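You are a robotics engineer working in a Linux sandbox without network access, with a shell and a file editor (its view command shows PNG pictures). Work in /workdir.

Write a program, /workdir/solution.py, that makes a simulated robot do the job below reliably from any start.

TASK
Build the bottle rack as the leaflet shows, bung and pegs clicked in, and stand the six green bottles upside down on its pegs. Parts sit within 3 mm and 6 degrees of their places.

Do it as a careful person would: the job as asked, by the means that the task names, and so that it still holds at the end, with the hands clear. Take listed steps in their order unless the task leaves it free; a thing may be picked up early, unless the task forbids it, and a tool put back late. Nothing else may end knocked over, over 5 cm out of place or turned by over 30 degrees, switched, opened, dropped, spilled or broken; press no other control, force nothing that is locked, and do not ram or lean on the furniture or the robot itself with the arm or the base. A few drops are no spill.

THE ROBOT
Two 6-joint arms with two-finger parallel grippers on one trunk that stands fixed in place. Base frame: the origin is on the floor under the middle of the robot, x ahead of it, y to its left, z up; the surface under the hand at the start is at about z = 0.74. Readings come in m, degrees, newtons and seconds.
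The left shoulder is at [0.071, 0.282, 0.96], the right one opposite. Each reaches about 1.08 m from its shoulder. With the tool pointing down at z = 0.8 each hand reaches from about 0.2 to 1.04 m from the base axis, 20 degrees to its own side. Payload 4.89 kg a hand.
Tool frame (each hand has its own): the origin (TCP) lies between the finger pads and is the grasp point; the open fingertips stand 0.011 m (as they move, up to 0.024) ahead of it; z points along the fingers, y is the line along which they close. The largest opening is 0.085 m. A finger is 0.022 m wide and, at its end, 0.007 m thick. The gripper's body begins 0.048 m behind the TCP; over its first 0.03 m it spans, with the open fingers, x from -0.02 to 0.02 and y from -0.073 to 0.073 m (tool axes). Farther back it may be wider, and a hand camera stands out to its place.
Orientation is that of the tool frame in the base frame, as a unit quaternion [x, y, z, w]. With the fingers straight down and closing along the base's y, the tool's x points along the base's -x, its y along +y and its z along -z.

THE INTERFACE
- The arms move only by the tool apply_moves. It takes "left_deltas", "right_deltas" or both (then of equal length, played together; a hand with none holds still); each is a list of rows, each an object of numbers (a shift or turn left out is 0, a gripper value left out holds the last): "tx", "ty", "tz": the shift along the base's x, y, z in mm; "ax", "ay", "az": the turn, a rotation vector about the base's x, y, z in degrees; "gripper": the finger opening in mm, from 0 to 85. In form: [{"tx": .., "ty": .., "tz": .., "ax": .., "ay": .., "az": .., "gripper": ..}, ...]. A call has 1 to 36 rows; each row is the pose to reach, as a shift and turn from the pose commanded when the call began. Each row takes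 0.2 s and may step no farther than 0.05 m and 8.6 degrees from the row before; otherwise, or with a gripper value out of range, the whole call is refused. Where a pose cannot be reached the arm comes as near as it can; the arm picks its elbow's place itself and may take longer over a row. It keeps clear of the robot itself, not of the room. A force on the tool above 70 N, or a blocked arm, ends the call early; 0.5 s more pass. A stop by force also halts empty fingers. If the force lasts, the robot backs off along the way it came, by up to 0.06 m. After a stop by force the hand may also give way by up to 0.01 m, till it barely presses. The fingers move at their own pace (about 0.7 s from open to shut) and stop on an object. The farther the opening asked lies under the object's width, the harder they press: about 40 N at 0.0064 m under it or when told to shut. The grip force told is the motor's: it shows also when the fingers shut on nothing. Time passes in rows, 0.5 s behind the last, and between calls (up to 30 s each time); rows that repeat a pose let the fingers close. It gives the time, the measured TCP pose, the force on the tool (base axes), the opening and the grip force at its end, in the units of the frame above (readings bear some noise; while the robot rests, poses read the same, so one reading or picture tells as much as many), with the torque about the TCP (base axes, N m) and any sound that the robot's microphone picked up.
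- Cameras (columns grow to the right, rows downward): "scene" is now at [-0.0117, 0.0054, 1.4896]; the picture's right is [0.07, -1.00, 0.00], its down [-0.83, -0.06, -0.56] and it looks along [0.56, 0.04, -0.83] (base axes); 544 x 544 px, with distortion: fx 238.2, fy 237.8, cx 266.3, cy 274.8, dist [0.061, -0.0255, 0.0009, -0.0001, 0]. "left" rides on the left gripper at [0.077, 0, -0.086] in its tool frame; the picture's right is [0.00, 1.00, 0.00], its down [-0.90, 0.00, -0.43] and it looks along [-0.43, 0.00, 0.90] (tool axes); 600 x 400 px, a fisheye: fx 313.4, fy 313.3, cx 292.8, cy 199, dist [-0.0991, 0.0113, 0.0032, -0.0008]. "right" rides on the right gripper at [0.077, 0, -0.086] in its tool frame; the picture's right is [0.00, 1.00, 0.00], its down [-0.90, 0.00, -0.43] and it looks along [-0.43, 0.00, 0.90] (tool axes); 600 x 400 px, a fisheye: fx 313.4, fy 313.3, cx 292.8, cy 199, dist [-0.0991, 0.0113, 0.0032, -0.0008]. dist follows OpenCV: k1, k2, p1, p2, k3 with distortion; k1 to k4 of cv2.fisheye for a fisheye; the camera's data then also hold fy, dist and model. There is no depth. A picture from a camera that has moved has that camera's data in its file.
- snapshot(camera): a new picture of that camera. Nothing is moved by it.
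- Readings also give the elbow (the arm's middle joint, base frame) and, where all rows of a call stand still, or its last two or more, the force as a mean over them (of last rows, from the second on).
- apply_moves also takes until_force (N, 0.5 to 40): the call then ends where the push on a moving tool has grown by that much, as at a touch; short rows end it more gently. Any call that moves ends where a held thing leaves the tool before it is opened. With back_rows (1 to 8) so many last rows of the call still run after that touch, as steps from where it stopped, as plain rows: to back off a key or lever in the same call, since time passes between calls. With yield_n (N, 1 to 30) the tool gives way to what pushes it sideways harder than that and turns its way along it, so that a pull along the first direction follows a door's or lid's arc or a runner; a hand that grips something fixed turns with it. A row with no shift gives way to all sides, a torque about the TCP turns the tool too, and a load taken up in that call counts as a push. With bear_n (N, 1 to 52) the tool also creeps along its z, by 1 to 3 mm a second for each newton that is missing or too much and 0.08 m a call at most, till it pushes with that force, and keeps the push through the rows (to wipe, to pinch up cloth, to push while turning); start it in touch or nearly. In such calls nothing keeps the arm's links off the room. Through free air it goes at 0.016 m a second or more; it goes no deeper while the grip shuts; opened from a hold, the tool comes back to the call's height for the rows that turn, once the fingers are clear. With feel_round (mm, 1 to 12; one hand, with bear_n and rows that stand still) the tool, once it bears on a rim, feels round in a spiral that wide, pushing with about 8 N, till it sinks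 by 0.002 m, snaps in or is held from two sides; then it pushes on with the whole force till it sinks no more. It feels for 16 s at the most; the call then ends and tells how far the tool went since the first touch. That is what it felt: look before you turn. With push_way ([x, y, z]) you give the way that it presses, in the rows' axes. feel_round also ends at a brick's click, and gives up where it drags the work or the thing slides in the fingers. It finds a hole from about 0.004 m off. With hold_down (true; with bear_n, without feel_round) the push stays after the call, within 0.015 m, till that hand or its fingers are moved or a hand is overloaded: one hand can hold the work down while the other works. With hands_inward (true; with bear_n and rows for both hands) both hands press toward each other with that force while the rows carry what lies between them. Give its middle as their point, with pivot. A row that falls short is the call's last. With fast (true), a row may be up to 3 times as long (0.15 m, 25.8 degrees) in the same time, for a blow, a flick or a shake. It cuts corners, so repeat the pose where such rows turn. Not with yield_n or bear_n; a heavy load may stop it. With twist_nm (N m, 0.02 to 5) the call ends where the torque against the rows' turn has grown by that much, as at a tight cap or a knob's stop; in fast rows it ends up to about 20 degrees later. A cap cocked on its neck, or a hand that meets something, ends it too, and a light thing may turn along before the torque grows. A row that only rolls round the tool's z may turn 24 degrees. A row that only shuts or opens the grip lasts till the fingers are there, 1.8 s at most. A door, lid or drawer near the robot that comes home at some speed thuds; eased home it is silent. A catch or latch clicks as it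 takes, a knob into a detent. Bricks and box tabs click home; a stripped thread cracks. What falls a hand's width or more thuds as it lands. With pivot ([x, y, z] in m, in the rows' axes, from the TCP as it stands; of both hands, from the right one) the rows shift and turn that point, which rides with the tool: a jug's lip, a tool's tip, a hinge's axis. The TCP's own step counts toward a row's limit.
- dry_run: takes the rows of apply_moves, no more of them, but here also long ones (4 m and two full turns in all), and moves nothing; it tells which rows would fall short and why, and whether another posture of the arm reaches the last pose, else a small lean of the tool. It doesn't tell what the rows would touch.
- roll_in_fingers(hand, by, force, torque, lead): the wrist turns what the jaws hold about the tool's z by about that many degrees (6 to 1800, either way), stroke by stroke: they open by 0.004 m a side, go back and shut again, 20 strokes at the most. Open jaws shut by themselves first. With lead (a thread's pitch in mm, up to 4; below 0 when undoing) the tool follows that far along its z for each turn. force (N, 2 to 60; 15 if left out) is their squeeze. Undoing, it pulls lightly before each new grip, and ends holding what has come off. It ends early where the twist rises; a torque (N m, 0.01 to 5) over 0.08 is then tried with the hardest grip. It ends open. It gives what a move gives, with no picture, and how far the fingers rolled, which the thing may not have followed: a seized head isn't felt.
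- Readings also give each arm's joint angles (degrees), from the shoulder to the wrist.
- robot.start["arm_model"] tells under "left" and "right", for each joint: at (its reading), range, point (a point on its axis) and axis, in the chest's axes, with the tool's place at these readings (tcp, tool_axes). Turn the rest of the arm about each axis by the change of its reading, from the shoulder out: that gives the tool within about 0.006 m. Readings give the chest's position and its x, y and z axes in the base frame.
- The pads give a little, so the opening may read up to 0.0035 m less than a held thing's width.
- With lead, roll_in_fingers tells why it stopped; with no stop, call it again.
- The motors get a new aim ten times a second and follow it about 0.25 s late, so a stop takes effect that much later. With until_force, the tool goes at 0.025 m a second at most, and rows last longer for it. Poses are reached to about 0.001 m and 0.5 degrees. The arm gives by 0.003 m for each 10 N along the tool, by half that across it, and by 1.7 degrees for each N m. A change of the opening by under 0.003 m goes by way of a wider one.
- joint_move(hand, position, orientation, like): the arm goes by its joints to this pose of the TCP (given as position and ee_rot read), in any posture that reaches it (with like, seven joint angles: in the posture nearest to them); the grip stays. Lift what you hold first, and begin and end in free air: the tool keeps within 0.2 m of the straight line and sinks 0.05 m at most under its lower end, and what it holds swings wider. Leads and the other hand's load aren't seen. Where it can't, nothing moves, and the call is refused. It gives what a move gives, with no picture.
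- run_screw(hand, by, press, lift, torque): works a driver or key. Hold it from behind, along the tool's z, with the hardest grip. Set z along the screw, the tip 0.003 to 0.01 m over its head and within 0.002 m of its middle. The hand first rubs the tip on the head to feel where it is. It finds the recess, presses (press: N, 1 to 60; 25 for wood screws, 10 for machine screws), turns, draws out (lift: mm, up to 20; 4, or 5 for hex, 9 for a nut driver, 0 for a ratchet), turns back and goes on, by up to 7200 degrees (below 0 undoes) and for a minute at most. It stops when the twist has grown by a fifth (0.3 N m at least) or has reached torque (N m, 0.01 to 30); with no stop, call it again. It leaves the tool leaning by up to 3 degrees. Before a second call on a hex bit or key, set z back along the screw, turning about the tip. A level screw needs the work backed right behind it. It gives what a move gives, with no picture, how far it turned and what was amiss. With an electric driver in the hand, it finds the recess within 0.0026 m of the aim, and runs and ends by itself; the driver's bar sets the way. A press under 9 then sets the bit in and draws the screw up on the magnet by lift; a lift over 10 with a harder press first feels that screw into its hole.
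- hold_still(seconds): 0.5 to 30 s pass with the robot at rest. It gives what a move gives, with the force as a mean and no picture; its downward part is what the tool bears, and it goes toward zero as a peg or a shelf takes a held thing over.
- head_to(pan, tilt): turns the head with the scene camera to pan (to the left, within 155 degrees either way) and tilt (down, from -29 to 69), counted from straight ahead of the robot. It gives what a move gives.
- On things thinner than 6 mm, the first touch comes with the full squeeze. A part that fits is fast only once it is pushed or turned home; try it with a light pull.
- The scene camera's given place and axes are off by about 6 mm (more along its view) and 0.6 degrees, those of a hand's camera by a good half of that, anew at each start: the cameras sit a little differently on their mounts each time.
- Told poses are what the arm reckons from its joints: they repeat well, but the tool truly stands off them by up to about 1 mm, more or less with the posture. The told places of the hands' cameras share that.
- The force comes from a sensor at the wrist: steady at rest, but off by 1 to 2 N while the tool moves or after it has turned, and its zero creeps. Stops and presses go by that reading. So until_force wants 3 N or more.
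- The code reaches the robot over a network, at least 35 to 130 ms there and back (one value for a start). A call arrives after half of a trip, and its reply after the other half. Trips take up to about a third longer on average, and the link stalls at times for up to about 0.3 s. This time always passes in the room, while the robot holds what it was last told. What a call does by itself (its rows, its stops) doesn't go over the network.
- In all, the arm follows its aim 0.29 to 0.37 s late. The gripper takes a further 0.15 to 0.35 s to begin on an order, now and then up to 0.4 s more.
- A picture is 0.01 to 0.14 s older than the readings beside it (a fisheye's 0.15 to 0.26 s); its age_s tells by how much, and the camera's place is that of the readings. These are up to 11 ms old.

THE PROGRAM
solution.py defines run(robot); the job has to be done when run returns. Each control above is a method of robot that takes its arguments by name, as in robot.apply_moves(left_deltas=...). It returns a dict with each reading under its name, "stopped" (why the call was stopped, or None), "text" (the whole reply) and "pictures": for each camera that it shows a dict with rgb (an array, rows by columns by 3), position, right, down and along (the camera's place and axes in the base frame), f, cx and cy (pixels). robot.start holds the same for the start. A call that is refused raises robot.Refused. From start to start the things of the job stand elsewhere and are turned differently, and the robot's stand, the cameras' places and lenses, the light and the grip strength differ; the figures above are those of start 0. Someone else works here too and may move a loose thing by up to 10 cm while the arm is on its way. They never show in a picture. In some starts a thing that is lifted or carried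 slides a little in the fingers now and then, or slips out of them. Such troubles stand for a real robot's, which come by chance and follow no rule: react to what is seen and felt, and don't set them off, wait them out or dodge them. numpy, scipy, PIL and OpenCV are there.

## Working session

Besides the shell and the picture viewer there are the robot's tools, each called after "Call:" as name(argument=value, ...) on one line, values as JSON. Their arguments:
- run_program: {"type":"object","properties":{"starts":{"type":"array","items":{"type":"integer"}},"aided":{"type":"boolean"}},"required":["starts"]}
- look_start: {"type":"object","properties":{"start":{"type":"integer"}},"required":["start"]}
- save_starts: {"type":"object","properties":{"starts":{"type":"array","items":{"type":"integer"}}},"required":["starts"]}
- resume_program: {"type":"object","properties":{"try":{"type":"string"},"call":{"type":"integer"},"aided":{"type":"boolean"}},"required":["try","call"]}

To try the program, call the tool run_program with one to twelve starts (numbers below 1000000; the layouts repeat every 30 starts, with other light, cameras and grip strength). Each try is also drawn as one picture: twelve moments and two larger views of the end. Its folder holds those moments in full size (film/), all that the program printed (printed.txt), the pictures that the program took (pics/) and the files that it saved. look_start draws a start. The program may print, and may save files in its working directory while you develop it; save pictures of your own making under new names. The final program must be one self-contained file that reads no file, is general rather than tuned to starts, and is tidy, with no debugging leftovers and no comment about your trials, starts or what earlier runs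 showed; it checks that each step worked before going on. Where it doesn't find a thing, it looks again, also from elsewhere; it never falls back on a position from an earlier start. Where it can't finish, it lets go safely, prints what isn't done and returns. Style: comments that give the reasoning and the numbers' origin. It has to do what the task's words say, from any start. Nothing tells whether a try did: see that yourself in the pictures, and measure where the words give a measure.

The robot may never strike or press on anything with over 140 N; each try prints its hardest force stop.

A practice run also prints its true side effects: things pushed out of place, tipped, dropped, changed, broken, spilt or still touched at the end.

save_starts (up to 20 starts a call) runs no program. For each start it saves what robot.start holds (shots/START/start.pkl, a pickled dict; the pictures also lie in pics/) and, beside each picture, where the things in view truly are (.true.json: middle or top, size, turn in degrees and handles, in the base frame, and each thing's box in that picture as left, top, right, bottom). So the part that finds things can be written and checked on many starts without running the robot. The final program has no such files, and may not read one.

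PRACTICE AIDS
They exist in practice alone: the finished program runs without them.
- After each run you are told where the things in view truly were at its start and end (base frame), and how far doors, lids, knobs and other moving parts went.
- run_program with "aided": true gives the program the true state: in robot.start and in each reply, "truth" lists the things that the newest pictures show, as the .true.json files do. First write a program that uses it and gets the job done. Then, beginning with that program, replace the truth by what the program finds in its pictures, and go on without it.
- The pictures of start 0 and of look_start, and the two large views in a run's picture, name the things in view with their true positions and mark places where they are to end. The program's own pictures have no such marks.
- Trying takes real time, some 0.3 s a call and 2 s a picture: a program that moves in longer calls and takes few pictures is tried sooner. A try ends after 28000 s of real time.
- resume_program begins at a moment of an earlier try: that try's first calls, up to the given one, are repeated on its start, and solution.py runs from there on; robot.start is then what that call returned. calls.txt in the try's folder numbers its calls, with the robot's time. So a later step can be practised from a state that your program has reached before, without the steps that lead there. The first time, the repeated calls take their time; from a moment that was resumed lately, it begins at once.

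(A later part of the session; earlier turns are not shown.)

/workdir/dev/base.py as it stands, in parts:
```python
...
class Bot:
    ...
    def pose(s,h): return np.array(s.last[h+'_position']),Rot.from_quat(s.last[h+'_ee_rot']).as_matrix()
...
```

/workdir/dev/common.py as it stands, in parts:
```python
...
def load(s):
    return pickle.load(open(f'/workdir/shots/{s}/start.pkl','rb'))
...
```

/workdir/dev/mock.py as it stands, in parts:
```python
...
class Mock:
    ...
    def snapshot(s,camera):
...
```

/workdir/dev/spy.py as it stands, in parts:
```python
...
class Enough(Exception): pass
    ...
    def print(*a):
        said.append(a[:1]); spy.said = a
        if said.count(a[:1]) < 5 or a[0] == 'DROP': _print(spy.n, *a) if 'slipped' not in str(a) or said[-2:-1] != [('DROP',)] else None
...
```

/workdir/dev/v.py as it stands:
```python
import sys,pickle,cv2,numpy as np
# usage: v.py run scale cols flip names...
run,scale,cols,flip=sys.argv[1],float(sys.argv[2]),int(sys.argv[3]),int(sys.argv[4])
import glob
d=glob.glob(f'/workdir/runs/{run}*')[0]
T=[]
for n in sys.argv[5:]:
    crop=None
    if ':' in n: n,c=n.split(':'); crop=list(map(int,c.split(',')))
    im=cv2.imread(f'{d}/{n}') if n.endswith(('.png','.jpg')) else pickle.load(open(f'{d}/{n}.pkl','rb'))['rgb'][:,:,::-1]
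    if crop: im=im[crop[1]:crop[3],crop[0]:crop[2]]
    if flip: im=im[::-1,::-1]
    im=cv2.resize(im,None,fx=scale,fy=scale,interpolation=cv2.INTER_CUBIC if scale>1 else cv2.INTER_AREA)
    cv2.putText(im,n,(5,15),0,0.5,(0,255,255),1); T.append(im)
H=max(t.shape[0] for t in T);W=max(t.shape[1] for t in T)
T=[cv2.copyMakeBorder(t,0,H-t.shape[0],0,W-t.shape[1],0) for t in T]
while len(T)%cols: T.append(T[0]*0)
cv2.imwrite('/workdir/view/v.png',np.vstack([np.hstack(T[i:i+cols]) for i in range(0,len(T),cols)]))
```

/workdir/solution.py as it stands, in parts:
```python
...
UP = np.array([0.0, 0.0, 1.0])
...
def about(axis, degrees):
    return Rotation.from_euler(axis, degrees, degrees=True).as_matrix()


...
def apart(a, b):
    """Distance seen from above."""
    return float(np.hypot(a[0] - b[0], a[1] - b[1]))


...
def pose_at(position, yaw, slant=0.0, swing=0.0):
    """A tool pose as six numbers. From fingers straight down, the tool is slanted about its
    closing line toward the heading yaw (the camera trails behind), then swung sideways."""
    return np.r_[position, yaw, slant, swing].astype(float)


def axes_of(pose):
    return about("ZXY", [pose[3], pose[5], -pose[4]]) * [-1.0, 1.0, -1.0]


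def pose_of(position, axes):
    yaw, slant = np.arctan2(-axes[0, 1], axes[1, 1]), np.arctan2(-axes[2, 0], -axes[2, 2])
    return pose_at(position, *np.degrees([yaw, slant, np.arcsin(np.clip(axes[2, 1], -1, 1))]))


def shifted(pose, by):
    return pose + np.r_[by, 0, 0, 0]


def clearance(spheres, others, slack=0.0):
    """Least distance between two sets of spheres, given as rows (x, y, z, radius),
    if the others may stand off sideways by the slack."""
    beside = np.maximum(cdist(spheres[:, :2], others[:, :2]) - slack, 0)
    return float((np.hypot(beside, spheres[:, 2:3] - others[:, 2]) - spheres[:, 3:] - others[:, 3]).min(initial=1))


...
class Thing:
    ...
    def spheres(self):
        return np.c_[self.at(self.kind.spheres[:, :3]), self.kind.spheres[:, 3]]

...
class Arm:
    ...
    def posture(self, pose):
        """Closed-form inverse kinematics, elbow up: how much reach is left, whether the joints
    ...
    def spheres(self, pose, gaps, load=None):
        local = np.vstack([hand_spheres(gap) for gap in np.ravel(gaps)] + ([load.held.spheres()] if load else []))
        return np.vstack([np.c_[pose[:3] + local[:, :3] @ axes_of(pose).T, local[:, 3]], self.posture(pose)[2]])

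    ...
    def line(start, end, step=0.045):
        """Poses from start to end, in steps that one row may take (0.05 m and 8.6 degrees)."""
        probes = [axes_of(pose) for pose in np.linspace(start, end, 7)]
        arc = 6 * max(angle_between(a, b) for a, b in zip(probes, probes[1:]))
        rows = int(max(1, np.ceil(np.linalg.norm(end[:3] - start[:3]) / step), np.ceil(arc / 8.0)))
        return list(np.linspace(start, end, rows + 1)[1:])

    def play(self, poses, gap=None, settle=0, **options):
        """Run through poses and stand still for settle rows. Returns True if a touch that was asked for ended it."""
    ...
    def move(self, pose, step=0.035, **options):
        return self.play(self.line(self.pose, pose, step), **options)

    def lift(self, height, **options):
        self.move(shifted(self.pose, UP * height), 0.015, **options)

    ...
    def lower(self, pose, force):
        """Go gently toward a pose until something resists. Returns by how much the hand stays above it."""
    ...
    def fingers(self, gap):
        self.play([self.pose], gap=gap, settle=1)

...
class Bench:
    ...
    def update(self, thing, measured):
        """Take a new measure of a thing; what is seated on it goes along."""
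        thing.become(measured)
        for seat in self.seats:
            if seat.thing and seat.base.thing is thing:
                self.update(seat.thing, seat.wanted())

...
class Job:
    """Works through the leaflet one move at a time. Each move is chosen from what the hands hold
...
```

```bash
cd /workdir && cat dev/spy.py && cat dev/log.py && python - <<'E'
import pickle
for s in (4,34,64,94):
    d=pickle.load(open(f'shots/{s}/start.pkl','rb')); print(s,d['pictures']['right']['f'],d['pictures']['right']['cx'])
print([k for k in d])
E
```

```text
# ---- dev only ----
import pickle, sys
class Spy:
    def __init__(s, robot):
        s.r = robot; s.start = robot.start; s.Refused = robot.Refused; s.n = 0; s.job = None; s.said = None
        s.f = open('log.pkl', 'wb'); s.dump('start', {}, robot.start); s.hook = None
    def dump(s, k, kw, r):
        r = dict(r); P = {}
        for c, p in r.get('pictures', {}).items():
            p = dict(p); p['png'] = cv2.imencode('.png', p.pop('rgb'))[1]; P[c] = p
        r['pictures'] = P if k in ('snapshot', 'start') else {}
        f = sys._getframe(2); stack = []
        while f and f.f_code.co_name != 'run': stack.append(f.f_code.co_name); f = f.f_back
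        b = [(t.kind.name, t.foot, t.axes) for t in s.job.bench.things] if s.job else []
        pads = {a.name: (a.pads.foot, a.pads.axes, a.pads.match) for a in s.job.arms} if s.job else {}
        loads = {a.name: s.job.bench.things.index(a.load.thing) for a in s.job.arms if a.load and a.load.thing in s.job.bench.things} if s.job else {}
        pickle.dump(dict(n=s.n, call=k, kw=kw, reply=r, stack=stack[::-1], belief=b, pads=pads, loads=loads, said=s.said), s.f); s.f.flush(); s.said = None
        return stack
    def __getattr__(s, k):
        def f(**kw):
            r = (s.hook and s.hook(s, k, kw)) or getattr(s.r, k)(**kw); s.n += 1
            s.dump(k, kw, r)
            return r
        return f
_print = print
class Enough(Exception): pass
def run(robot):
    global print
    spy = Spy(robot)
    said = []
    def print(*a):
        said.append(a[:1]); spy.said = a
        if said.count(a[:1]) < 5 or a[0] == 'DROP': _print(spy.n, *a) if 'slipped' not in str(a) or said[-2:-1] != [('DROP',)] else None
    spy.hook = globals().get('HOOK')
    spy.job = job = Job(spy)
    try:
        job.build()
        job.finish()
    except Enough: print('cut short')
"""log.py run [a b]: belief against truth;  helpers: entries(run), view_at(L,n), truth_at(L,n), belief_at(L,n)"""
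exec(open('/workdir/dev/lab.py').read())
import warnings; warnings.filterwarnings('ignore')
NAMED={k.name:k for k in(PAN,RAIL,BUNG,PEG,BOTTLE,LEAFLET)}
def entries(run):
    L=[]; f=open(f'/workdir/runs/{run}/log.pkl','rb')
    while True:
        try: L.append(pickle.load(f))
        except EOFError: return L
def belief_at(L,n): return [Thing(NAMED[k],f,a) for k,f,a in L[min(n,len(L)-1)]['belief']]
def truth_at(L,n): return [true_thing(t) for t in L[n]['reply'].get('truth',[]) if t['name'] in KINDS]
def view_at(L,n):
    r=L[n]['reply']; h=L[n]['kw']['camera']; d=dict(r['pictures'][h]); d['rgb']=cv2.imdecode(d['png'],1)
    m=next(L[k]['reply'] for k in range(n-1,-1,-1) if h+'_position' in L[k]['reply'])
    v=View(d,np.array(m[h+'_position']),Rotation.from_quat(m[h+'_ee_rot']).as_matrix(),m[h+'_finger_gap']); v.d=d; v.name=str(n); v.side=h
    v.calibrate(Thing(PADS,*L[-1]['pads'][h][:2])); return v
def pics(L,ns,cols=2,z=1,which='belief',crop=None):
    show([draw(view_at(L,n),[t for t in (belief_at(L,n+1) if which=='belief' else truth_at(L,n) if which=='truth' else []) if view_at(L,n).faces(t)],z,hand=False,crop=crop) for n in ns],cols)
def story(L,a=0,b=10000,brief=False):
    last={}
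    for e in L[max(a,1):b+1]:
        r=e['reply']; n=e['n']; kw=e['kw']; h='left' if 'left_deltas' in kw or kw.get('camera')=='left' else 'right'
        s='%d %s'%(n,'/'.join(x for x in e['stack'] if x not in('build','advance','play','move','recover')))
        if h+'_position' in r: s+=' %s %s g%.0f F%s'%(h[0],' '.join('%.0f'%x for x in pose_of(r[h+'_position'],Rotation.from_quat(r[h+'_ee_rot']).as_matrix())*[1e3,1e3,1e3,1,1,1]),r[h+'_finger_gap']*1e3,np.round(r[h+'_wrist_force']).astype(int))
        if e.get('said'): s='  >> '+' '.join(map(str,e['said']))+'\n'+s
        if r.get('stopped'): s+=' STOP '+r['stopped'][:40]
        if r.get('heard'): s+=' HEARD '+str(r['heard'])
        o=''
        if e['call']=='snapshot':
            B=belief_at(L,n+1)
            for t in truth_at(L,n):
                c=[x for x in B if x.kind is t.kind]
                if not c: continue
                x=min(c,key=lambda x:np.linalg.norm(x.middle-t.t['centre'])); d=(x.middle-t.t['centre'])*1000; dy=wrap(x.yaw-t.yaw,180) if t.kind not in ROUND else 0
                if np.hypot(*d[:2])>5 or abs(d[2])>5 or abs(dy)>2 or abs(x.tilt-t.t['tilt'])>3:
                    o+='\n        %s true %s yaw %d tilt %d | err %s dyaw %.1f tilt %.0f'%(t.kind.name,t.t['centre'],t.yaw,t.t['tilt'],d.round().astype(int),dy,x.tilt)
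        if o==last: o=' (same)' if o else ''
        elif e['call']=='snapshot': last=o
        if not brief or (o and o!=' (same)') or 'STOP' in s and 'lower' not in s: print(s+o)
if __name__=='__main__':
    story(entries(sys.argv[1]),*map(int,sys.argv[2:]))
4 313.4 292.8
34 313.4 292.8
64 313.4 292.8
94 313.4 292.8
['stopped', 'text', 'time_s', 'left_position', 'left_ee_rot', 'left_wrist_force', 'left_ft_torque', 'left_finger_gap', 'left_grip_force', 'left_joint angles', 'left_elbow', 'right_position', 'right_ee_rot', 'right_wrist_force', 'right_ft_torque', 'right_finger_gap', 'right_grip_force', 'right_joint angles', 'right_elbow', 'chest position', 'chest axes', 'head pan, tilt', 'pictures', 'arm_model']
```

```bash
cd /workdir
cat > dev/exp_head.py <<'E'

import pickle
class R:
    def __init__(s, robot):
        s.r = robot; s.Refused = robot.Refused
        s.start = dict(pickle.load(open('/workdir/shots/4/start.pkl', 'rb'))); s.start.update(robot.start); s.last = s.start
    def __getattr__(s, k):
        def f(**kw):
            r = getattr(s.r, k)(**kw)
            if k != 'snapshot': s.last = r
            return r
        return f
def setup(robot):
    global rb, job, right, left, say, shot
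    rb = R(robot); job = Job(rb); left, right = job.arms
    def say(tag, h='right'):
        r = rb.last; a = right if h == 'right' else left
        print(tag, 't%.0f' % r['time_s'], np.round(pose_of(a.position, a.axes) * [1e3, 1e3, 1e3, 1, 1, 1], 1), 'g%.1f' % (a.gap * 1e3), 'F', r[h + '_wrist_force'], 'T', r[h + '_ft_torque'], {k: v for k, v in r.items() if 'mean' in k and h in k}, r.get('heard') or '', r['stopped'] or '')
    def shot(tag, cam='right'):
        cv2.imwrite(tag + '.png', rb.snapshot(camera=cam)['pictures'][cam]['rgb'][:, :, ::-1])
np.set_printoptions(suppress=True)
E
cat > dev/exp.py <<'E'
def run(robot):
    setup(robot)
    say('start')
    right.play([right.pose], settle=3); say('open')
    right.fingers(0); say('grip'); print(rb.last['text'])
    right.play([right.pose], settle=3); say('gripped'); shot('a0')
    for k in range(4):
        right.lift(0.005, settle=3); say('up')
    shot('a1')
    for k in range(3):
        right.play([right.pose], settle=20); say('wait')
    shot('a2')
    home = right.pose.copy()
    for k in range(3):
        P = []; cur = home
        for d in (20, -20, 0):
            nxt = home + (0, 0, 0, d, 0, 0); P += right.line(cur, nxt); cur = nxt
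        right.play(P, settle=4); say('twist'); shot('b%d' % k)
    for k in range(3):
        P = []; cur = home
        foot = home[:3] - UP * 0.058; lever = axes_of(home).T @ (home[:3] - foot)
        for a in list(range(0, 361, 45)) + [None]:
            T = np.eye(3) if a is None else Rotation.from_rotvec(about('z', a) @ (10 + 7 * k, 0, 0), degrees=True).as_matrix()
            nxt = pose_of(foot + T @ axes_of(home) @ lever, T @ axes_of(home)); P += right.line(cur, nxt); cur = nxt
        right.play(P, settle=4); say('rock'); shot('c%d' % k)
E
cat src/*.py dev/exp_head.py dev/exp.py > solution.py; python -c "import solution"
```

```text
(no output)
```

Call:
resume_program(try="026_start124", call=121)

```text
start 124: the program crashed; ended at 287 s after 22 calls; force stops 0; side effects: drier peg1 is still touched; picture: runs/027_start124/film.png
truly, at the start (base frame, m): drip pan middle [0.57, 0.158, 0.749], turned -86.0 degrees; peg rail middle [0.535, -0.098, 0.755], turned 0.0 degrees; peg rail middle [0.681, -0.363, 0.751], turned 0.0 degrees; stubby beer bottle middle [0.426, 0.52, 0.819], turned -92.0 degrees; stubby beer bottle middle [0.413, 0.431, 0.819], turned -102.0 degrees; stubby beer bottle middle [0.524, 0.438, 0.819], turned -151.0 degrees; stubby beer bottle middle [0.401, 0.236, 0.815], turned 142.0 degrees; stubby beer bottle middle [0.671, 0.566, 0.819], turned 104.0 degrees; stubby beer bottle middle [0.634, 0.416, 0.819], turned -65.0 degrees; drain bung middle [0.396, -0.202, 0.756], turned -176.0 degrees; bottle peg middle [0.37, -0.254, 0.785], turned -135.0 degrees; bottle peg middle [0.377, -0.388, 0.78], turned 2.0 degrees; bottle peg middle [0.369, 0.093, 0.78], turned 51.0 degrees; bottle peg middle [0.451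, -0.175, 0.784], turned 87.0 degrees; bottle peg middle [0.751, -0.163, 0.78], turned -162.0 degrees; bottle peg middle [0.881, -0.205, 0.78], turned 14.0 degrees
truly, at the end (base frame, m): drip pan middle [0.57, 0.159, 0.749], turned -85.0 degrees; peg rail middle [0.623, 0.162, 0.755], turned 95.0 degrees; peg rail middle [0.519, 0.155, 0.755], turned 94.0 degrees; stubby beer bottle middle [0.426, 0.52, 0.819], turned -92.0 degrees; stubby beer bottle middle [0.413, 0.431, 0.819], turned -102.0 degrees; stubby beer bottle middle [0.524, 0.438, 0.819], turned -151.0 degrees; stubby beer bottle middle [0.401, 0.236, 0.815], turned 142.0 degrees; stubby beer bottle middle [0.671, 0.566, 0.819], turned 104.0 degrees; stubby beer bottle middle [0.634, 0.416, 0.819], turned -65.0 degrees; drain bung middle [0.574, 0.113, 0.757], turned 169.0 degrees; bottle peg middle [0.359, -0.254, 0.802], turned -128.0 degrees; bottle peg middle [0.377, -0.388, 0.78], turned 2.0 degrees; bottle peg middle [0.615, 0.254, 0.798], turned 47.0 degrees; bottle peg middle [0.631, 0.07, 0.799], turned 82.0 degrees; bottle peg middle [0.623, 0.162, 0.798], turned -147.0 degrees; bottle peg middle [0.881, -0.205, 0.78], turned 14.0 degrees
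8   25.     0.4] g14.7 F [-0.6, 0.9, 0.6] T [0.05, -0.08, 0.08] {'right_mean force': [0.19, 1.22, -0.1]}  
up t254 [ 372.2 -255.9  804.5  -29.8   24.8    0.3] g14.7 F [-0.3, 0.2, -2.4] T [0.04, 0.0, 0.01] {'right_mean force': [-0.1, 0.52, -2.34]}  
up t255 [ 372.6 -256.1  809.3  -29.9   24.6    0.1] g14.7 F [-0.1, 0.0, -3.4] T [0.03, 0.12, 0.02] {'right_mean force': [-0.2, 0.08, -2.97]}  
up t257 [ 372.2 -255.8  814.7  -29.9   24.9   -0. ] g14.7 F [-0.7, 0.4, -3.4] T [-0.19, 0.28, -0.05] {'right_mean force': [-0.3, 0.56, -3.53]}  
up t258 [ 372.2 -256.4  819.4  -29.9   24.8   -0.1] g14.7 F [0.1, 0.0, -4.0] T [-0.17, 0.39, -0.06] {'right_mean force': [0.16, 0.19, -4.12]}  
wait t263 [ 372.2 -256.3  819.5  -29.9   24.7    0. ] g14.7 F [-0.2, -0.2, -3.7] T [-0.11, 0.31, -0.04] {'right_mean force': [0.21, -0.05, -3.77]}  
wait t268 [ 372.2 -256.3  819.6  -29.9   24.9    0.1] g14.7 F [-0.1, -0.1, -4.1] T [-0.12, 0.23, -0.07] {'right_mean force': [-0.13, -0.21, -3.88]}  
wait t273 [ 372.2 -256.3  819.7  -29.9   24.9    0.2] g14.7 F [-0.1, -0.2, -3.6] T [-0.06, 0.21, -0.07] {'right_mean force': [-0.11, -0.08, -3.87]}  
twist t277 [ 372.8 -255.5  821.   -30.2   25.2    0.5] g14.7 F [0.1, -0.1, -1.7] T [0.07, -0.33, -0.14] {'right_mean force': [-0.18, -0.04, -1.75]}  
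twist t280 [ 372.6 -256.   821.1  -30.2   25.4    0.3] g14.7 F [1.1, 0.3, -1.6] T [-0.03, -0.24, -0.12] {'right_mean force': [0.71, 0.17, -1.66]}  
twist t284 [ 371.9 -256.3  821.2  -30.1   25.1    0.4] g14.7 F [0.8, 0.5, -1.5] T [-0.01, -0.24, -0.06] {'right_mean force': [0.72, 0.22, -1.41]}  
rock t287 [ 362.3 -257.   819.3  -29.4   33.1    5. ] g15.3 F [0.1, 0.6, -3.4] T [-0.49, 0.01, -0.01] {}  
Traceback (most recent call last):
  File "solution.py", line 1586, in run
    right.play(P, settle=4); say('rock'); shot('c%d' % k)
    ~~~~~~~~~~^^^^^^^^^^^^^
  File "solution.py", line 822, in play
    reply = self.robot.apply_moves(**{self.name + "_deltas": rows}, **options)
  File "solution.py", line 1549, in f
    r = getattr(s.r, k)(**kw)
Refused: row 2 steps farther than a row can; nothing moved
```

```bash
cd /workdir && head -c 2500 runs/027_start124/printed.txt; ls runs/027_start124; python dev/v.py 027_start124 1 3 1 a0.png a1.png a2.png b0.png b2.png c0.png
```

```text
start t248 [ 371.9 -256.1  800.7  -29.9   24.9    0.2] g39.6 F [-0.7, 0.6, 0.1] T [-0.09, -0.08, -0.02] {}  
open t249 [ 372.  -256.1  800.7  -29.9   24.9    0.3] g39.6 F [-0.5, 0.6, -0.2] T [-0.08, -0.08, -0.02] {'right_mean force': [-0.74, 0.5, 0.2]}  
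grip t251 [ 372.1 -255.8  800.8  -29.8   25.     0.6] g14.7 F [0.0, 1.0, -0.5] T [0.11, -0.13, 0.04] {'right_mean force': [-0.27, 0.73, -0.04]}  
time_s: 250.8
left_position: [0.4194, 0.5001, 1.1099]
left_ee_rot: [0.0, 1.0, 0.0, 0.0]
left_wrist_force: [0.0, 0.4, 0.7]
left_mean force: [-0.18, 0.3, 0.63]
left_ft_torque: [-0.04, 0.01, -0.01]
left_finger_gap: 0.0852
left_grip_force: 0.1
left_joint angles: [-33.9, -20.5, 0.0, 111.4, 90.9, 90.0, -33.8]
left_elbow: [-0.06, 0.3309, 1.358]
right_position: [0.3721, -0.2558, 0.8008]
right_ee_rot: [0.252, 0.943, -0.051, 0.21]
right_wrist_force: [0.0, 1.0, -0.5]
right_mean force: [-0.27, 0.73, -0.04]
right_ft_torque: [0.11, -0.13, 0.04]
right_finger_gap: 0.0147
right_grip_force: 33.8
right_joint angles: [18.0, 13.6, 0.0, 154.3, 185.6, 107.8, 45.1]
right_elbow: [0.1531, -0.3828, 1.373]
right joints allow a turn about the tool's z of: [130.0, -220.0]
chest position: [0.0002, 0.0002, 0.96]
chest axes: [[1.0, 0.0, 0.0], [0.0, 1.0, 0.0], [0.0, 0.0, 1.0]]
head pan, tilt: [6.1, 58.2]
gripped t252 [ 372.1 -255.9  800.8  -29.8   25.     0.4] g14.7 F [-0.6, 0.9, 0.6] T [0.05, -0.08, 0.08] {'right_mean force': [0.19, 1.22, -0.1]}  
up t254 [ 372.2 -255.9  804.5  -29.8   24.8    0.3] g14.7 F [-0.3, 0.2, -2.4] T [0.04, 0.0, 0.01] {'right_mean force': [-0.1, 0.52, -2.34]}  
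up t255 [ 372.6 -256.1  809.3  -29.9   24.6    0.1] g14.7 F [-0.1, 0.0, -3.4] T [0.03, 0.12, 0.02] {'right_mean force': [-0.2, 0.08, -2.97]}  
up t257 [ 372.2 -255.8  814.7  -29.9   24.9   -0. ] g14.7 F [-0.7, 0.4, -3.4] T [-0.19, 0.28, -0.05] {'right_mean force': [-0.3, 0.56, -3.53]}  
up t258 [ 372.2 -256.4  819.4  -29.9   24.8   -0.1] g14.7 F [0.1, 0.0, -4.0] T [-0.17, 0.39, -0.06] {'right_mean force': [0.16, 0.19, -4.12]}  
wait t263 [ 372.2 -256.3  819.5  -29.9   24.7    0. ] g14.7 F [-0.2, -0.2, -3.7] T [-0.11, 0.31, -0.04] {'right_mean force': [0.21, -0.05, -3.77]}  
wait t268 [ 372.2 -256.3  819.6  -29.9   24.9    0.1] g14.7 F [-0.1, -0.1, -4.1] T [-0.12, 0.23, -0.07] {'right_mean force': [-0.13, -0.21, -3.88]}  
wait t273 [ 372.2 -256.3  819.7  -29.9   24.9    0.2] g14.7 F [-0.1, -0.2, -3.6] T [-0.06, 0.21, -0.07] {'right_mean force': [-0.11, -0.08, -3.87]}  
twist t277 [ 372.8 -255.5  821.   -30.2   25.a0.png
a1.png
a2.png
b0.png
b1.png
b2.png
c0.png
calls.txt
film
film.png
pics
printed.txt
solution.py
```

View /workdir/view/v.png

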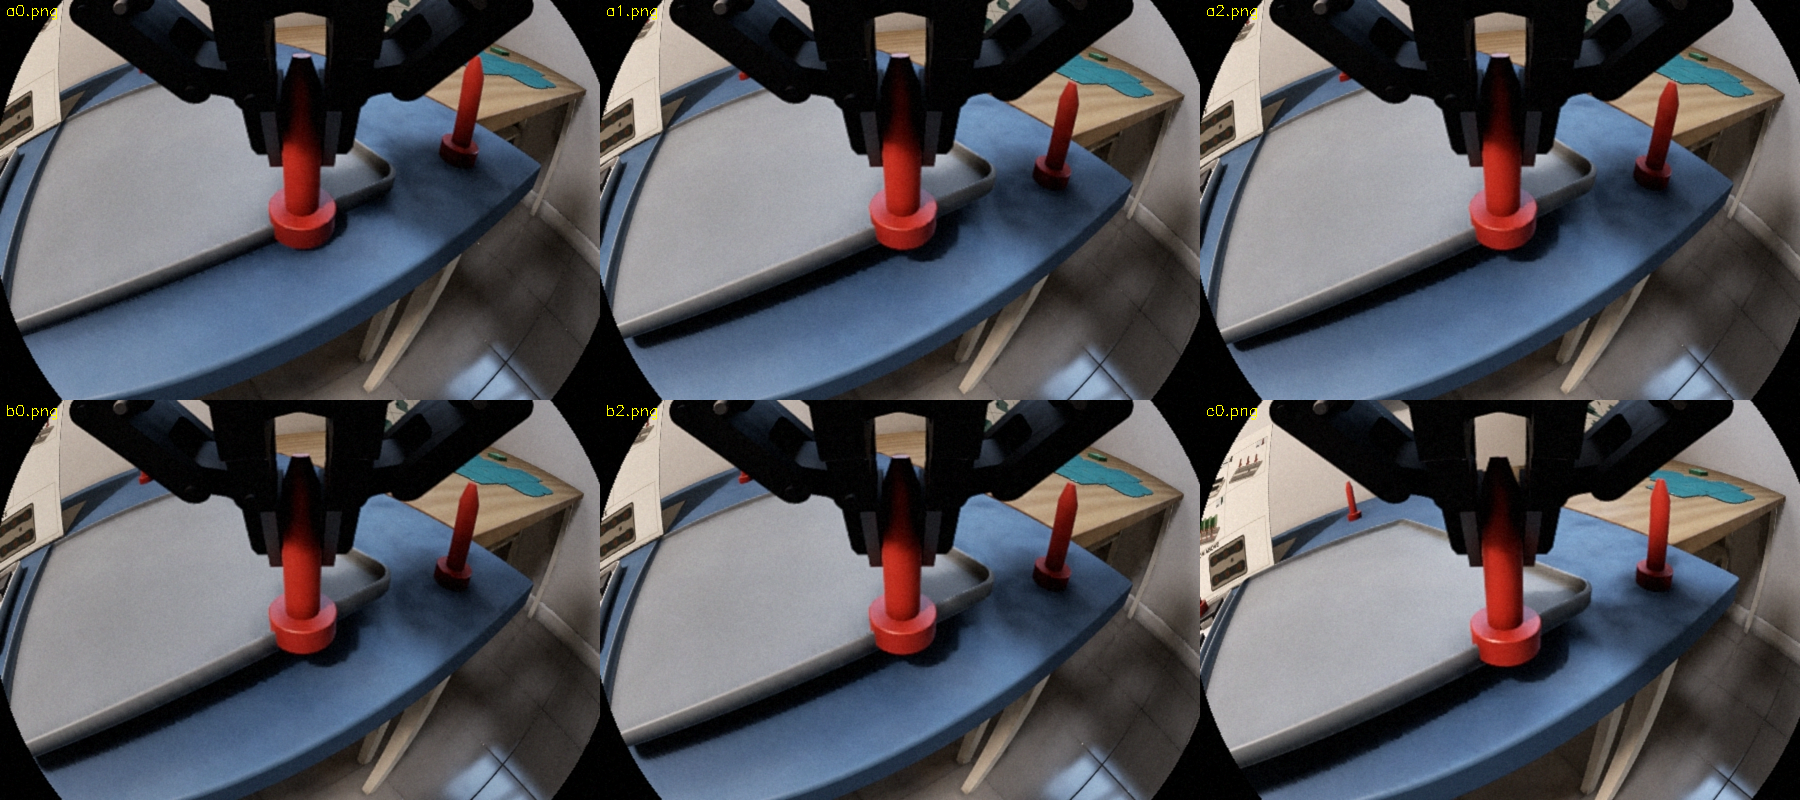

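```bash
cd /workdir && cat > dev/exp.py <<'E'
def run(robot):
    setup(robot)
    right.fingers(0); say('grip')
    spot = np.array([0.42, -0.19, 0.744])
    p = pose_at(spot, -90, 35); p = shifted(p, -axes_of(p)[:, 2] * 0.024 + UP * 0.02)
    print(left.posture(p)[:2], clearance(left.spheres(p, 0), right.spheres(right.pose, 0.015)))
    left.move(pose_at((0.5, 0.1, 1.11), -60, 20), gap=0)
    left.move(shifted(p, UP * 0.12 + (0, 0.05, 0))); left.move(p); say('over', 'left')
    left.lower(shifted(p, -UP * 0.025), 5); say('down', 'left')
    left.play([left.pose], settle=8, bear_n=45, push_way=[0, 0, -1], hold_down=True); say('press', 'left')
    shot('a0')
    for k in range(8):
        right.lift(0.004, settle=2); say('up'); print(rb.last['left_wrist_force'])
        if k % 2: shot('b%d' % k)
    shot('s', 'scene')
E
cat src/*.py dev/exp_head.py dev/exp.py > solution.py; python -c "import solution"
```

```text
(no output)
```

Call:
resume_program(try="026_start124", call=121)

```text
start 124: the program ran to its end; ended at 273 s after 21 calls; force stops 0; side effects: drier tray right is still touched; drier peg1 is still touched; picture: runs/028_start124/film.png
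truly, at the start (base frame, m): drip pan middle [0.57, 0.158, 0.749], turned -86.0 degrees; peg rail middle [0.535, -0.098, 0.755], turned 0.0 degrees; peg rail middle [0.681, -0.363, 0.751], turned 0.0 degrees; stubby beer bottle middle [0.426, 0.52, 0.819], turned -92.0 degrees; stubby beer bottle middle [0.413, 0.431, 0.819], turned -102.0 degrees; stubby beer bottle middle [0.524, 0.438, 0.819], turned -151.0 degrees; stubby beer bottle middle [0.401, 0.236, 0.815], turned 142.0 degrees; stubby beer bottle middle [0.671, 0.566, 0.819], turned 104.0 degrees; stubby beer bottle middle [0.634, 0.416, 0.819], turned -65.0 degrees; drain bung middle [0.396, -0.202, 0.756], turned -176.0 degrees; bottle peg middle [0.37, -0.254, 0.785], turned -135.0 degrees; bottle peg middle [0.377, -0.388, 0.78], turned 2.0 degrees; bottle peg middle [0.369, 0.093, 0.78], turned 51.0 degrees; bottle peg middle [0.451, -0.175, 0.784], turned 87.0 degrees; bottle peg middle [0.751, -0.163, 0.78], turned -162.0 degrees; bottle peg middle [0.881, -0.205, 0.78], turned 14.0 degrees
truly, at the end (base frame, m): drip pan middle [0.571, 0.158, 0.749], turned -86.0 degrees; peg rail middle [0.623, 0.162, 0.755], turned 95.0 degrees; peg rail middle [0.519, 0.154, 0.755], turned 94.0 degrees; stubby beer bottle middle [0.426, 0.52, 0.819], turned -92.0 degrees; stubby beer bottle middle [0.413, 0.431, 0.819], turned -102.0 degrees; stubby beer bottle middle [0.524, 0.438, 0.819], turned -151.0 degrees; stubby beer bottle middle [0.401, 0.236, 0.815], turned 142.0 degrees; stubby beer bottle middle [0.671, 0.566, 0.819], turned 104.0 degrees; stubby beer bottle middle [0.634, 0.416, 0.819], turned -65.0 degrees; drain bung middle [0.574, 0.112, 0.757], turned 169.0 degrees; bottle peg middle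 [0.367, -0.255, 0.81], turned -135.0 degrees; bottle peg middle [0.377, -0.388, 0.78], turned 2.0 degrees; bottle peg middle [0.615, 0.253, 0.798], turned 47.0 degrees; bottle peg middle [0.631, 0.069, 0.799], turned 82.0 degrees; bottle peg middle [0.623, 0.162, 0.798], turned -147.0 degrees; bottle peg middle [0.881, -0.205, 0.78], turned 14.0 degrees
grip t250 [ 372.  -255.8  800.8  -29.8   24.8    0.5] g14.7 F [0.2, 0.8, -0.1] T [0.11, -0.12, 0.03] {'right_mean force': [-0.25, 0.53, 0.09]}  
(np.float64(0.3417056296762789), np.True_) 0.02375843149329124
over t257 [ 420.3 -176.5  784.   -90.2   34.8   -0. ] g0.0 F [-1.8, -0.6, 2.7] T [0.41, -0.06, 0.21] {}  
down t259 [ 420.1 -176.5  769.7  -90.1   35.1    0.1] g0.0 F [0.0, 0.1, -0.3] T [-0.05, -0.01, 0.01] {}  stopped in row 2 (left hand): the force on the tool changed by as much as was asked; the commanded pose now lies on the row's line, as far along as the tool got
press t262 [ 420.  -175.9  769.5  -90.2   36.3    0.5] g0.0 F [-7.4, 4.7, 44.1] T [-0.24, 0.2, 0.03] {'left_mean force': [-6.93, 4.92, 39.77]}  
up t263 [ 371.9 -256.   800.8  -29.9   25.4    0.4] g14.7 F [3.2, 0.4, -10.8] T [-0.05, -0.36, -0.02] {'right_mean force': [3.13, 0.45, -10.81]}  
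[-7.9, 5.0, 45.0]
up t264 [ 371.9 -256.2  800.9  -29.8   25.4    0.6] g14.7 F [5.2, 1.3, -23.5] T [-0.04, -0.45, -0.03] {'right_mean force': [5.28, 1.43, -23.41]}  
[-8.1, 4.8, 44.5]
up t266 [ 372.2 -256.9  802.7  -29.9   25.4    0.3] g14.7 F [7.9, 1.5, -34.3] T [-0.16, -0.55, -0.02] {'right_mean force': [7.38, 1.89, -32.94]}  
[-8.8, 4.6, 47.0]
up t267 [ 372.3 -256.5  806.2  -29.8   25.6    0.1] g14.7 F [7.3, 1.0, -35.5] T [-0.24, -0.55, -0.05] {'right_mean force': [7.65, 1.6, -35.89]}  
[-8.9, 2.8, 48.0]
up t268 [ 371.9 -256.7  809.8  -30.    25.4   -0. ] g14.7 F [8.7, 1.8, -35.1] T [-0.31, -0.41, -0.16] {'right_mean force': [8.05, 3.38, -36.41]}  
[-7.9, 2.4, 47.2]
up t269 [ 372.1 -257.   813.8  -29.8   25.3    0. ] g14.7 F [8.4, 3.9, -35.8] T [-0.29, -0.37, -0.05] {'right_mean force': [8.46, 3.95, -36.98]}  
[-8.1, 1.8, 47.9]
up t271 [ 372.3 -256.9  817.7  -29.8   25.2   -0.1] g14.7 F [8.7, 3.7, -35.7] T [-0.28, -0.3, -0.03] {'right_mean force': [8.44, 3.5, -37.2]}  
[-7.5, -0.4, 46.9]
up t272 [ 369.9 -256.2  830.6  -29.9   25.1   -0.5] g14.7 F [7.5, 1.9, -35.9] T [-0.34, -0.14, -0.04] {'right_mean force': [7.7, 3.66, -37.85]}  
[-8.8, -2.4, 49.2]
```

```bash
cd /workdir && cat > dev/exp.py <<'E'
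def run(robot):
    setup(robot)
    right.fingers(0); say('grip')
    home = right.pose.copy()
    way = about('z', 0) @ (1, 0, 0)
    pivot = np.array([0.370, -0.254, 0.744]) + way * 0.015
    lever = home[:3] - pivot
    for k, a in enumerate((6, 12, 18, 24, 30, 36, 42)):
        T = Rotation.from_rotvec(np.cross(UP, way) * a, degrees=True).as_matrix()
        right.move(pose_of(pivot + T @ lever, T @ axes_of(home)), settle=2); say('lever %d' % a)
        if k in (1,3,4,5,6): shot('b%d' % k)
    right.lift(0.02, settle=3); say('up'); shot('c')
E
cat src/*.py dev/exp_head.py dev/exp.py > solution.py; python -c "import solution"
```

```text
(no output)
```

Call:
resume_program(try="026_start124", call=121)

```text
start 124: the program ran to its end; ended at 262 s after 15 calls; force stops 0; side effects: drier peg1 is still touched; picture: runs/029_start124/film.png
truly, at the start (base frame, m): drip pan middle [0.57, 0.158, 0.749], turned -86.0 degrees; peg rail middle [0.535, -0.098, 0.755], turned 0.0 degrees; peg rail middle [0.681, -0.363, 0.751], turned 0.0 degrees; stubby beer bottle middle [0.426, 0.52, 0.819], turned -92.0 degrees; stubby beer bottle middle [0.413, 0.431, 0.819], turned -102.0 degrees; stubby beer bottle middle [0.524, 0.438, 0.819], turned -151.0 degrees; stubby beer bottle middle [0.401, 0.236, 0.815], turned 142.0 degrees; stubby beer bottle middle [0.671, 0.566, 0.819], turned 104.0 degrees; stubby beer bottle middle [0.634, 0.416, 0.819], turned -65.0 degrees; drain bung middle [0.396, -0.202, 0.756], turned -176.0 degrees; bottle peg middle [0.37, -0.254, 0.785], turned -135.0 degrees; bottle peg middle [0.377, -0.388, 0.78], turned 2.0 degrees; bottle peg middle [0.369, 0.093, 0.78], turned 51.0 degrees; bottle peg middle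 [0.451, -0.175, 0.784], turned 87.0 degrees; bottle peg middle [0.751, -0.163, 0.78], turned -162.0 degrees; bottle peg middle [0.881, -0.205, 0.78], turned 14.0 degrees
truly, at the end (base frame, m): drip pan middle [0.571, 0.158, 0.749], turned -86.0 degrees; peg rail middle [0.623, 0.162, 0.755], turned 95.0 degrees; peg rail middle [0.519, 0.154, 0.755], turned 94.0 degrees; stubby beer bottle middle [0.426, 0.52, 0.819], turned -92.0 degrees; stubby beer bottle middle [0.413, 0.431, 0.819], turned -102.0 degrees; stubby beer bottle middle [0.524, 0.438, 0.819], turned -151.0 degrees; stubby beer bottle middle [0.401, 0.236, 0.815], turned 142.0 degrees; stubby beer bottle middle [0.671, 0.566, 0.819], turned 104.0 degrees; stubby beer bottle middle [0.634, 0.416, 0.819], turned -65.0 degrees; drain bung middle [0.574, 0.112, 0.757], turned 169.0 degrees; bottle peg middle [0.407, -0.257, 0.804], turned -130.0 degrees; bottle peg middle [0.377, -0.388, 0.78], turned 2.0 degrees; bottle peg middle [0.615, 0.253, 0.798], turned 47.0 degrees; bottle peg middle [0.631, 0.069, 0.799], turned 82.0 degrees; bottle peg middle [0.623, 0.162, 0.798], turned -147.0 degrees; bottle peg middle [0.881, -0.205, 0.78], turned 14.0 degrees
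grip t249 [ 372.  -255.9  800.8  -29.8   24.8    0.5] g14.7 F [0.3, 1.0, -0.4] T [0.06, -0.13, 0.02] {'right_mean force': [-0.32, 0.47, 0.13]}  
lever 6 t251 [ 378.4 -256.2  801.4  -30.2   20.6   -1.6] g15.3 F [-0.4, -0.2, 0.8] T [0.29, -1.02, -0.11] {'right_mean force': [-0.64, -0.73, 0.6]}  
lever 12 t253 [ 384.6 -255.9  801.   -29.8   15.2   -4.3] g16.5 F [0.2, -1.1, 0.9] T [0.77, -0.86, -0.05] {'right_mean force': [0.01, -0.68, 0.75]}  
lever 18 t254 [ 390.5 -255.8  800.3  -29.3    9.8   -7.2] g17.1 F [-1.2, -1.8, 1.0] T [0.69, -0.85, -0.1] {'right_mean force': [-0.88, -1.35, 0.62]}  
lever 24 t256 [ 396.1 -256.2  800.7  -28.1    4.6  -10.1] g18.0 F [0.1, -0.1, 0.6] T [0.67, -0.88, -0.06] {'right_mean force': [-0.4, -0.96, 0.92]}  
lever 30 t257 [ 402.  -255.8  799.1  -26.7   -0.8  -12.7] g19.5 F [-0.2, -1.3, 0.8] T [0.96, -0.96, -0.05] {'right_mean force': [-1.05, -1.66, 1.27]}  
lever 36 t259 [ 407.7 -256.3  797.6  -25.5   -6.2  -14.9] g21.6 F [-0.2, -2.1, 1.9] T [1.13, -1.11, -0.08] {'right_mean force': [-1.39, -2.24, 2.12]}  
lever 42 t260 [ 412.9 -255.5  795.5  -23.9  -12.1  -17.6] g22.8 F [-0.7, -1.6, 4.3] T [0.97, -1.04, -0.08] {'right_mean force': [-1.19, -2.16, 4.54]}  
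up t262 [ 413.3 -256.3  814.6  -23.7  -12.2  -17.8] g20.4 F [0.3, -1.2, 0.1] T [0.97, -0.87, -0.02] {'right_mean force': [0.1, -1.16, 0.58]}
```

```bash
cd /workdir && python dev/v.py 029_start124 1 3 1 b1.png b3.png b4.png b5.png b6.png c.png
```

```text
(no output)
```

View /workdir/view/v.png

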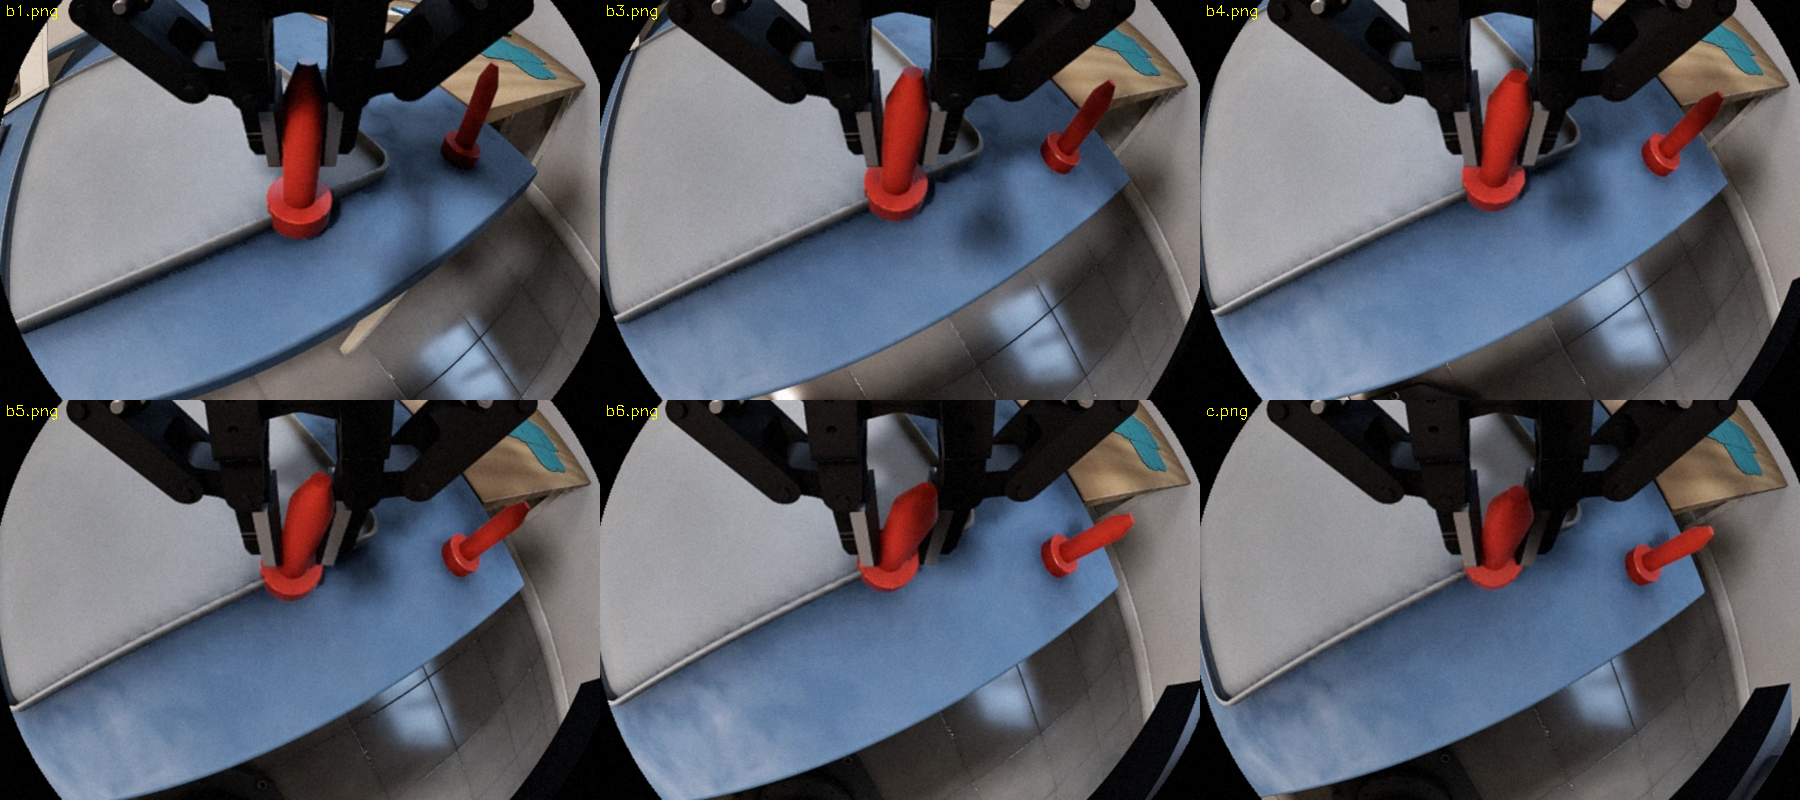

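```bash
cd /workdir && python dev/v.py 028_start124 3 3 1 a0.png:200,130,400,280 b1.png:200,130,400,280 b3.png:200,130,400,280 b5.png:200,130,400,280 b7.png:200,130,400,280 s.png:220,230,420,380
```

```text
(no output)
```

View /workdir/view/v.png

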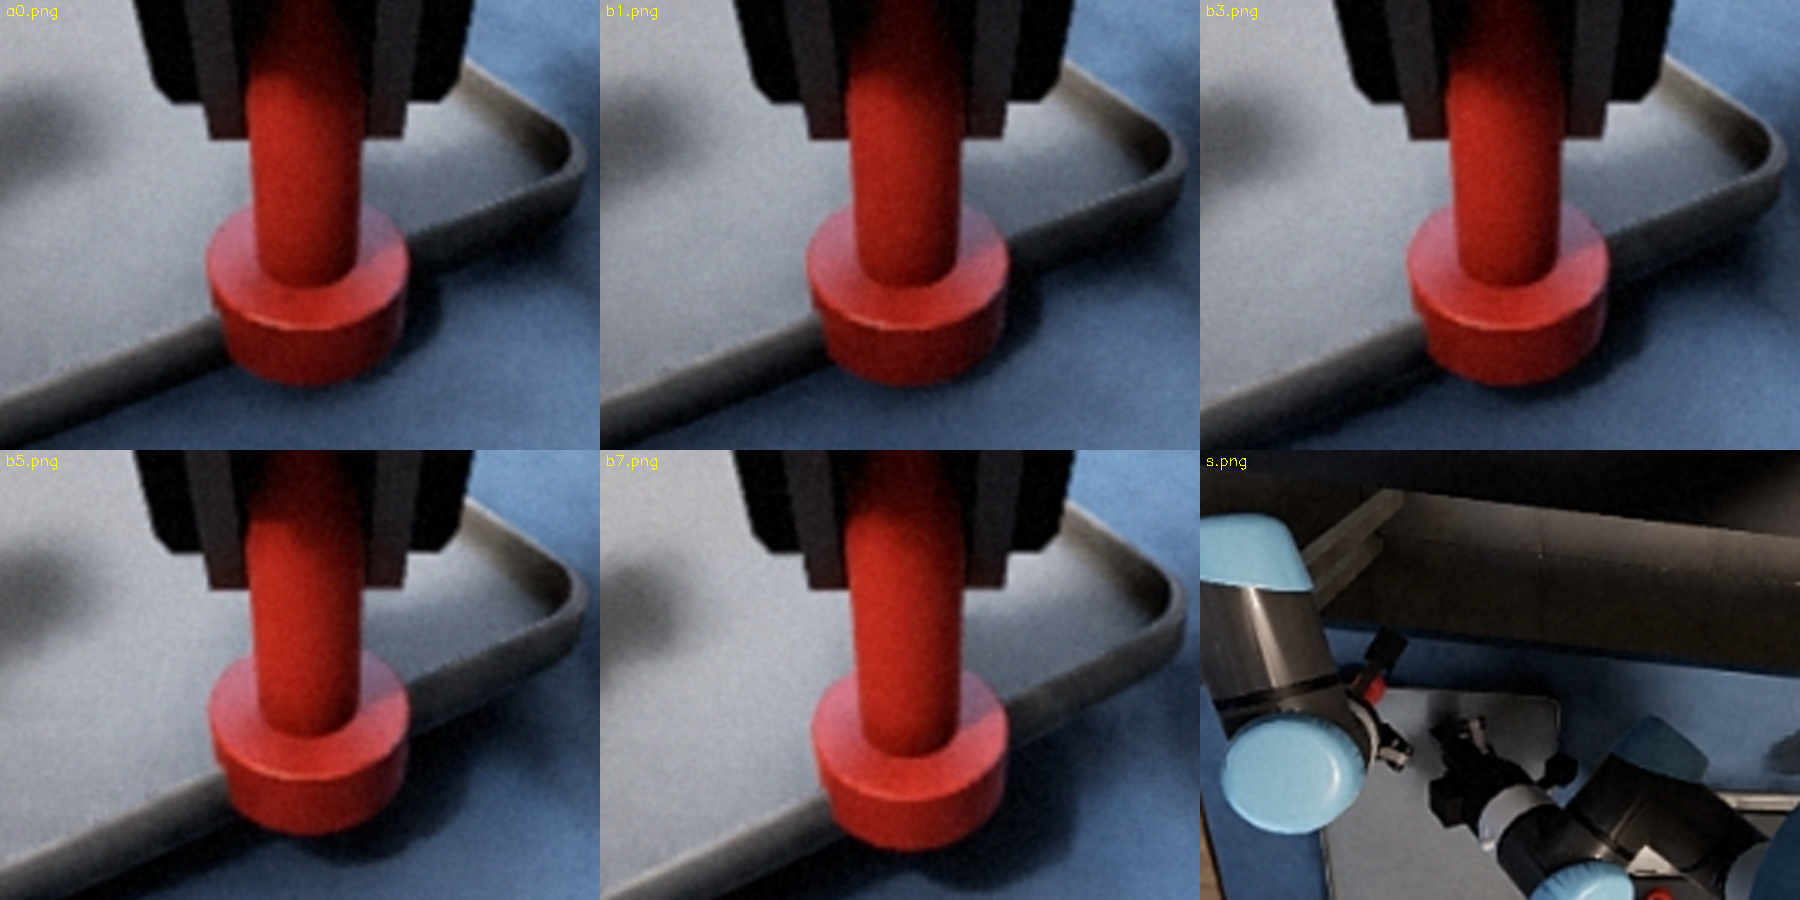

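```bash
cd /workdir && cat >> dev/exp_head.py <<'E'
def hold(spot=(0.42, -0.19), force=50):
    spot = np.r_[spot, 0.744]
    p = pose_at(spot, -90, 35); p = shifted(p, -axes_of(p)[:, 2] * 0.024 + UP * 0.02)
    left.move(pose_at((0.5, 0.1, 1.11), -60, 20), gap=0)
    left.move(shifted(p, UP * 0.12 + (0, 0.05, 0))); left.move(p)
    left.lower(shifted(p, -UP * 0.025), 5)
    left.play([left.pose], settle=8, bear_n=force, push_way=[0, 0, -1], hold_down=True); say('press', 'left')
def true(tag):
    r = rb.snapshot(camera='right'); cv2.imwrite(tag + '.png', r['pictures']['right']['rgb'][:, :, ::-1])
    t = min((t for t in r['truth'] if t['name'] == 'bottle peg'), key=lambda t: apart(t['centre'], right.position))
    print('   ', tag, t['centre'], 'tilt', t['tilt'], 'yaw', t['yaw'], t['foot_top_z'])
E
cat > dev/exp.py <<'E'
def run(robot):
    setup(robot)
    right.lift(0.012)
    right.fingers(0); say('grip')
    hold()
    home = right.pose.copy()
    way = about('z', 180) @ (1, 0, 0)
    pivot = np.array([0.372, -0.254, 0.746])
    lever = home[:3] - pivot
    for k, a in enumerate((4, 8, 12, 16, 20, 25, 30)):
        T = Rotation.from_rotvec(np.cross(UP, way) * a, degrees=True).as_matrix()
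        right.move(np.r_[pivot + T @ lever, home[3:]], settle=2); say('lever %d' % a)
        true('b%d' % k)
E
cat src/*.py dev/exp_head.py dev/exp.py > solution.py; python -c "import solution"
```

```text
(no output)
```

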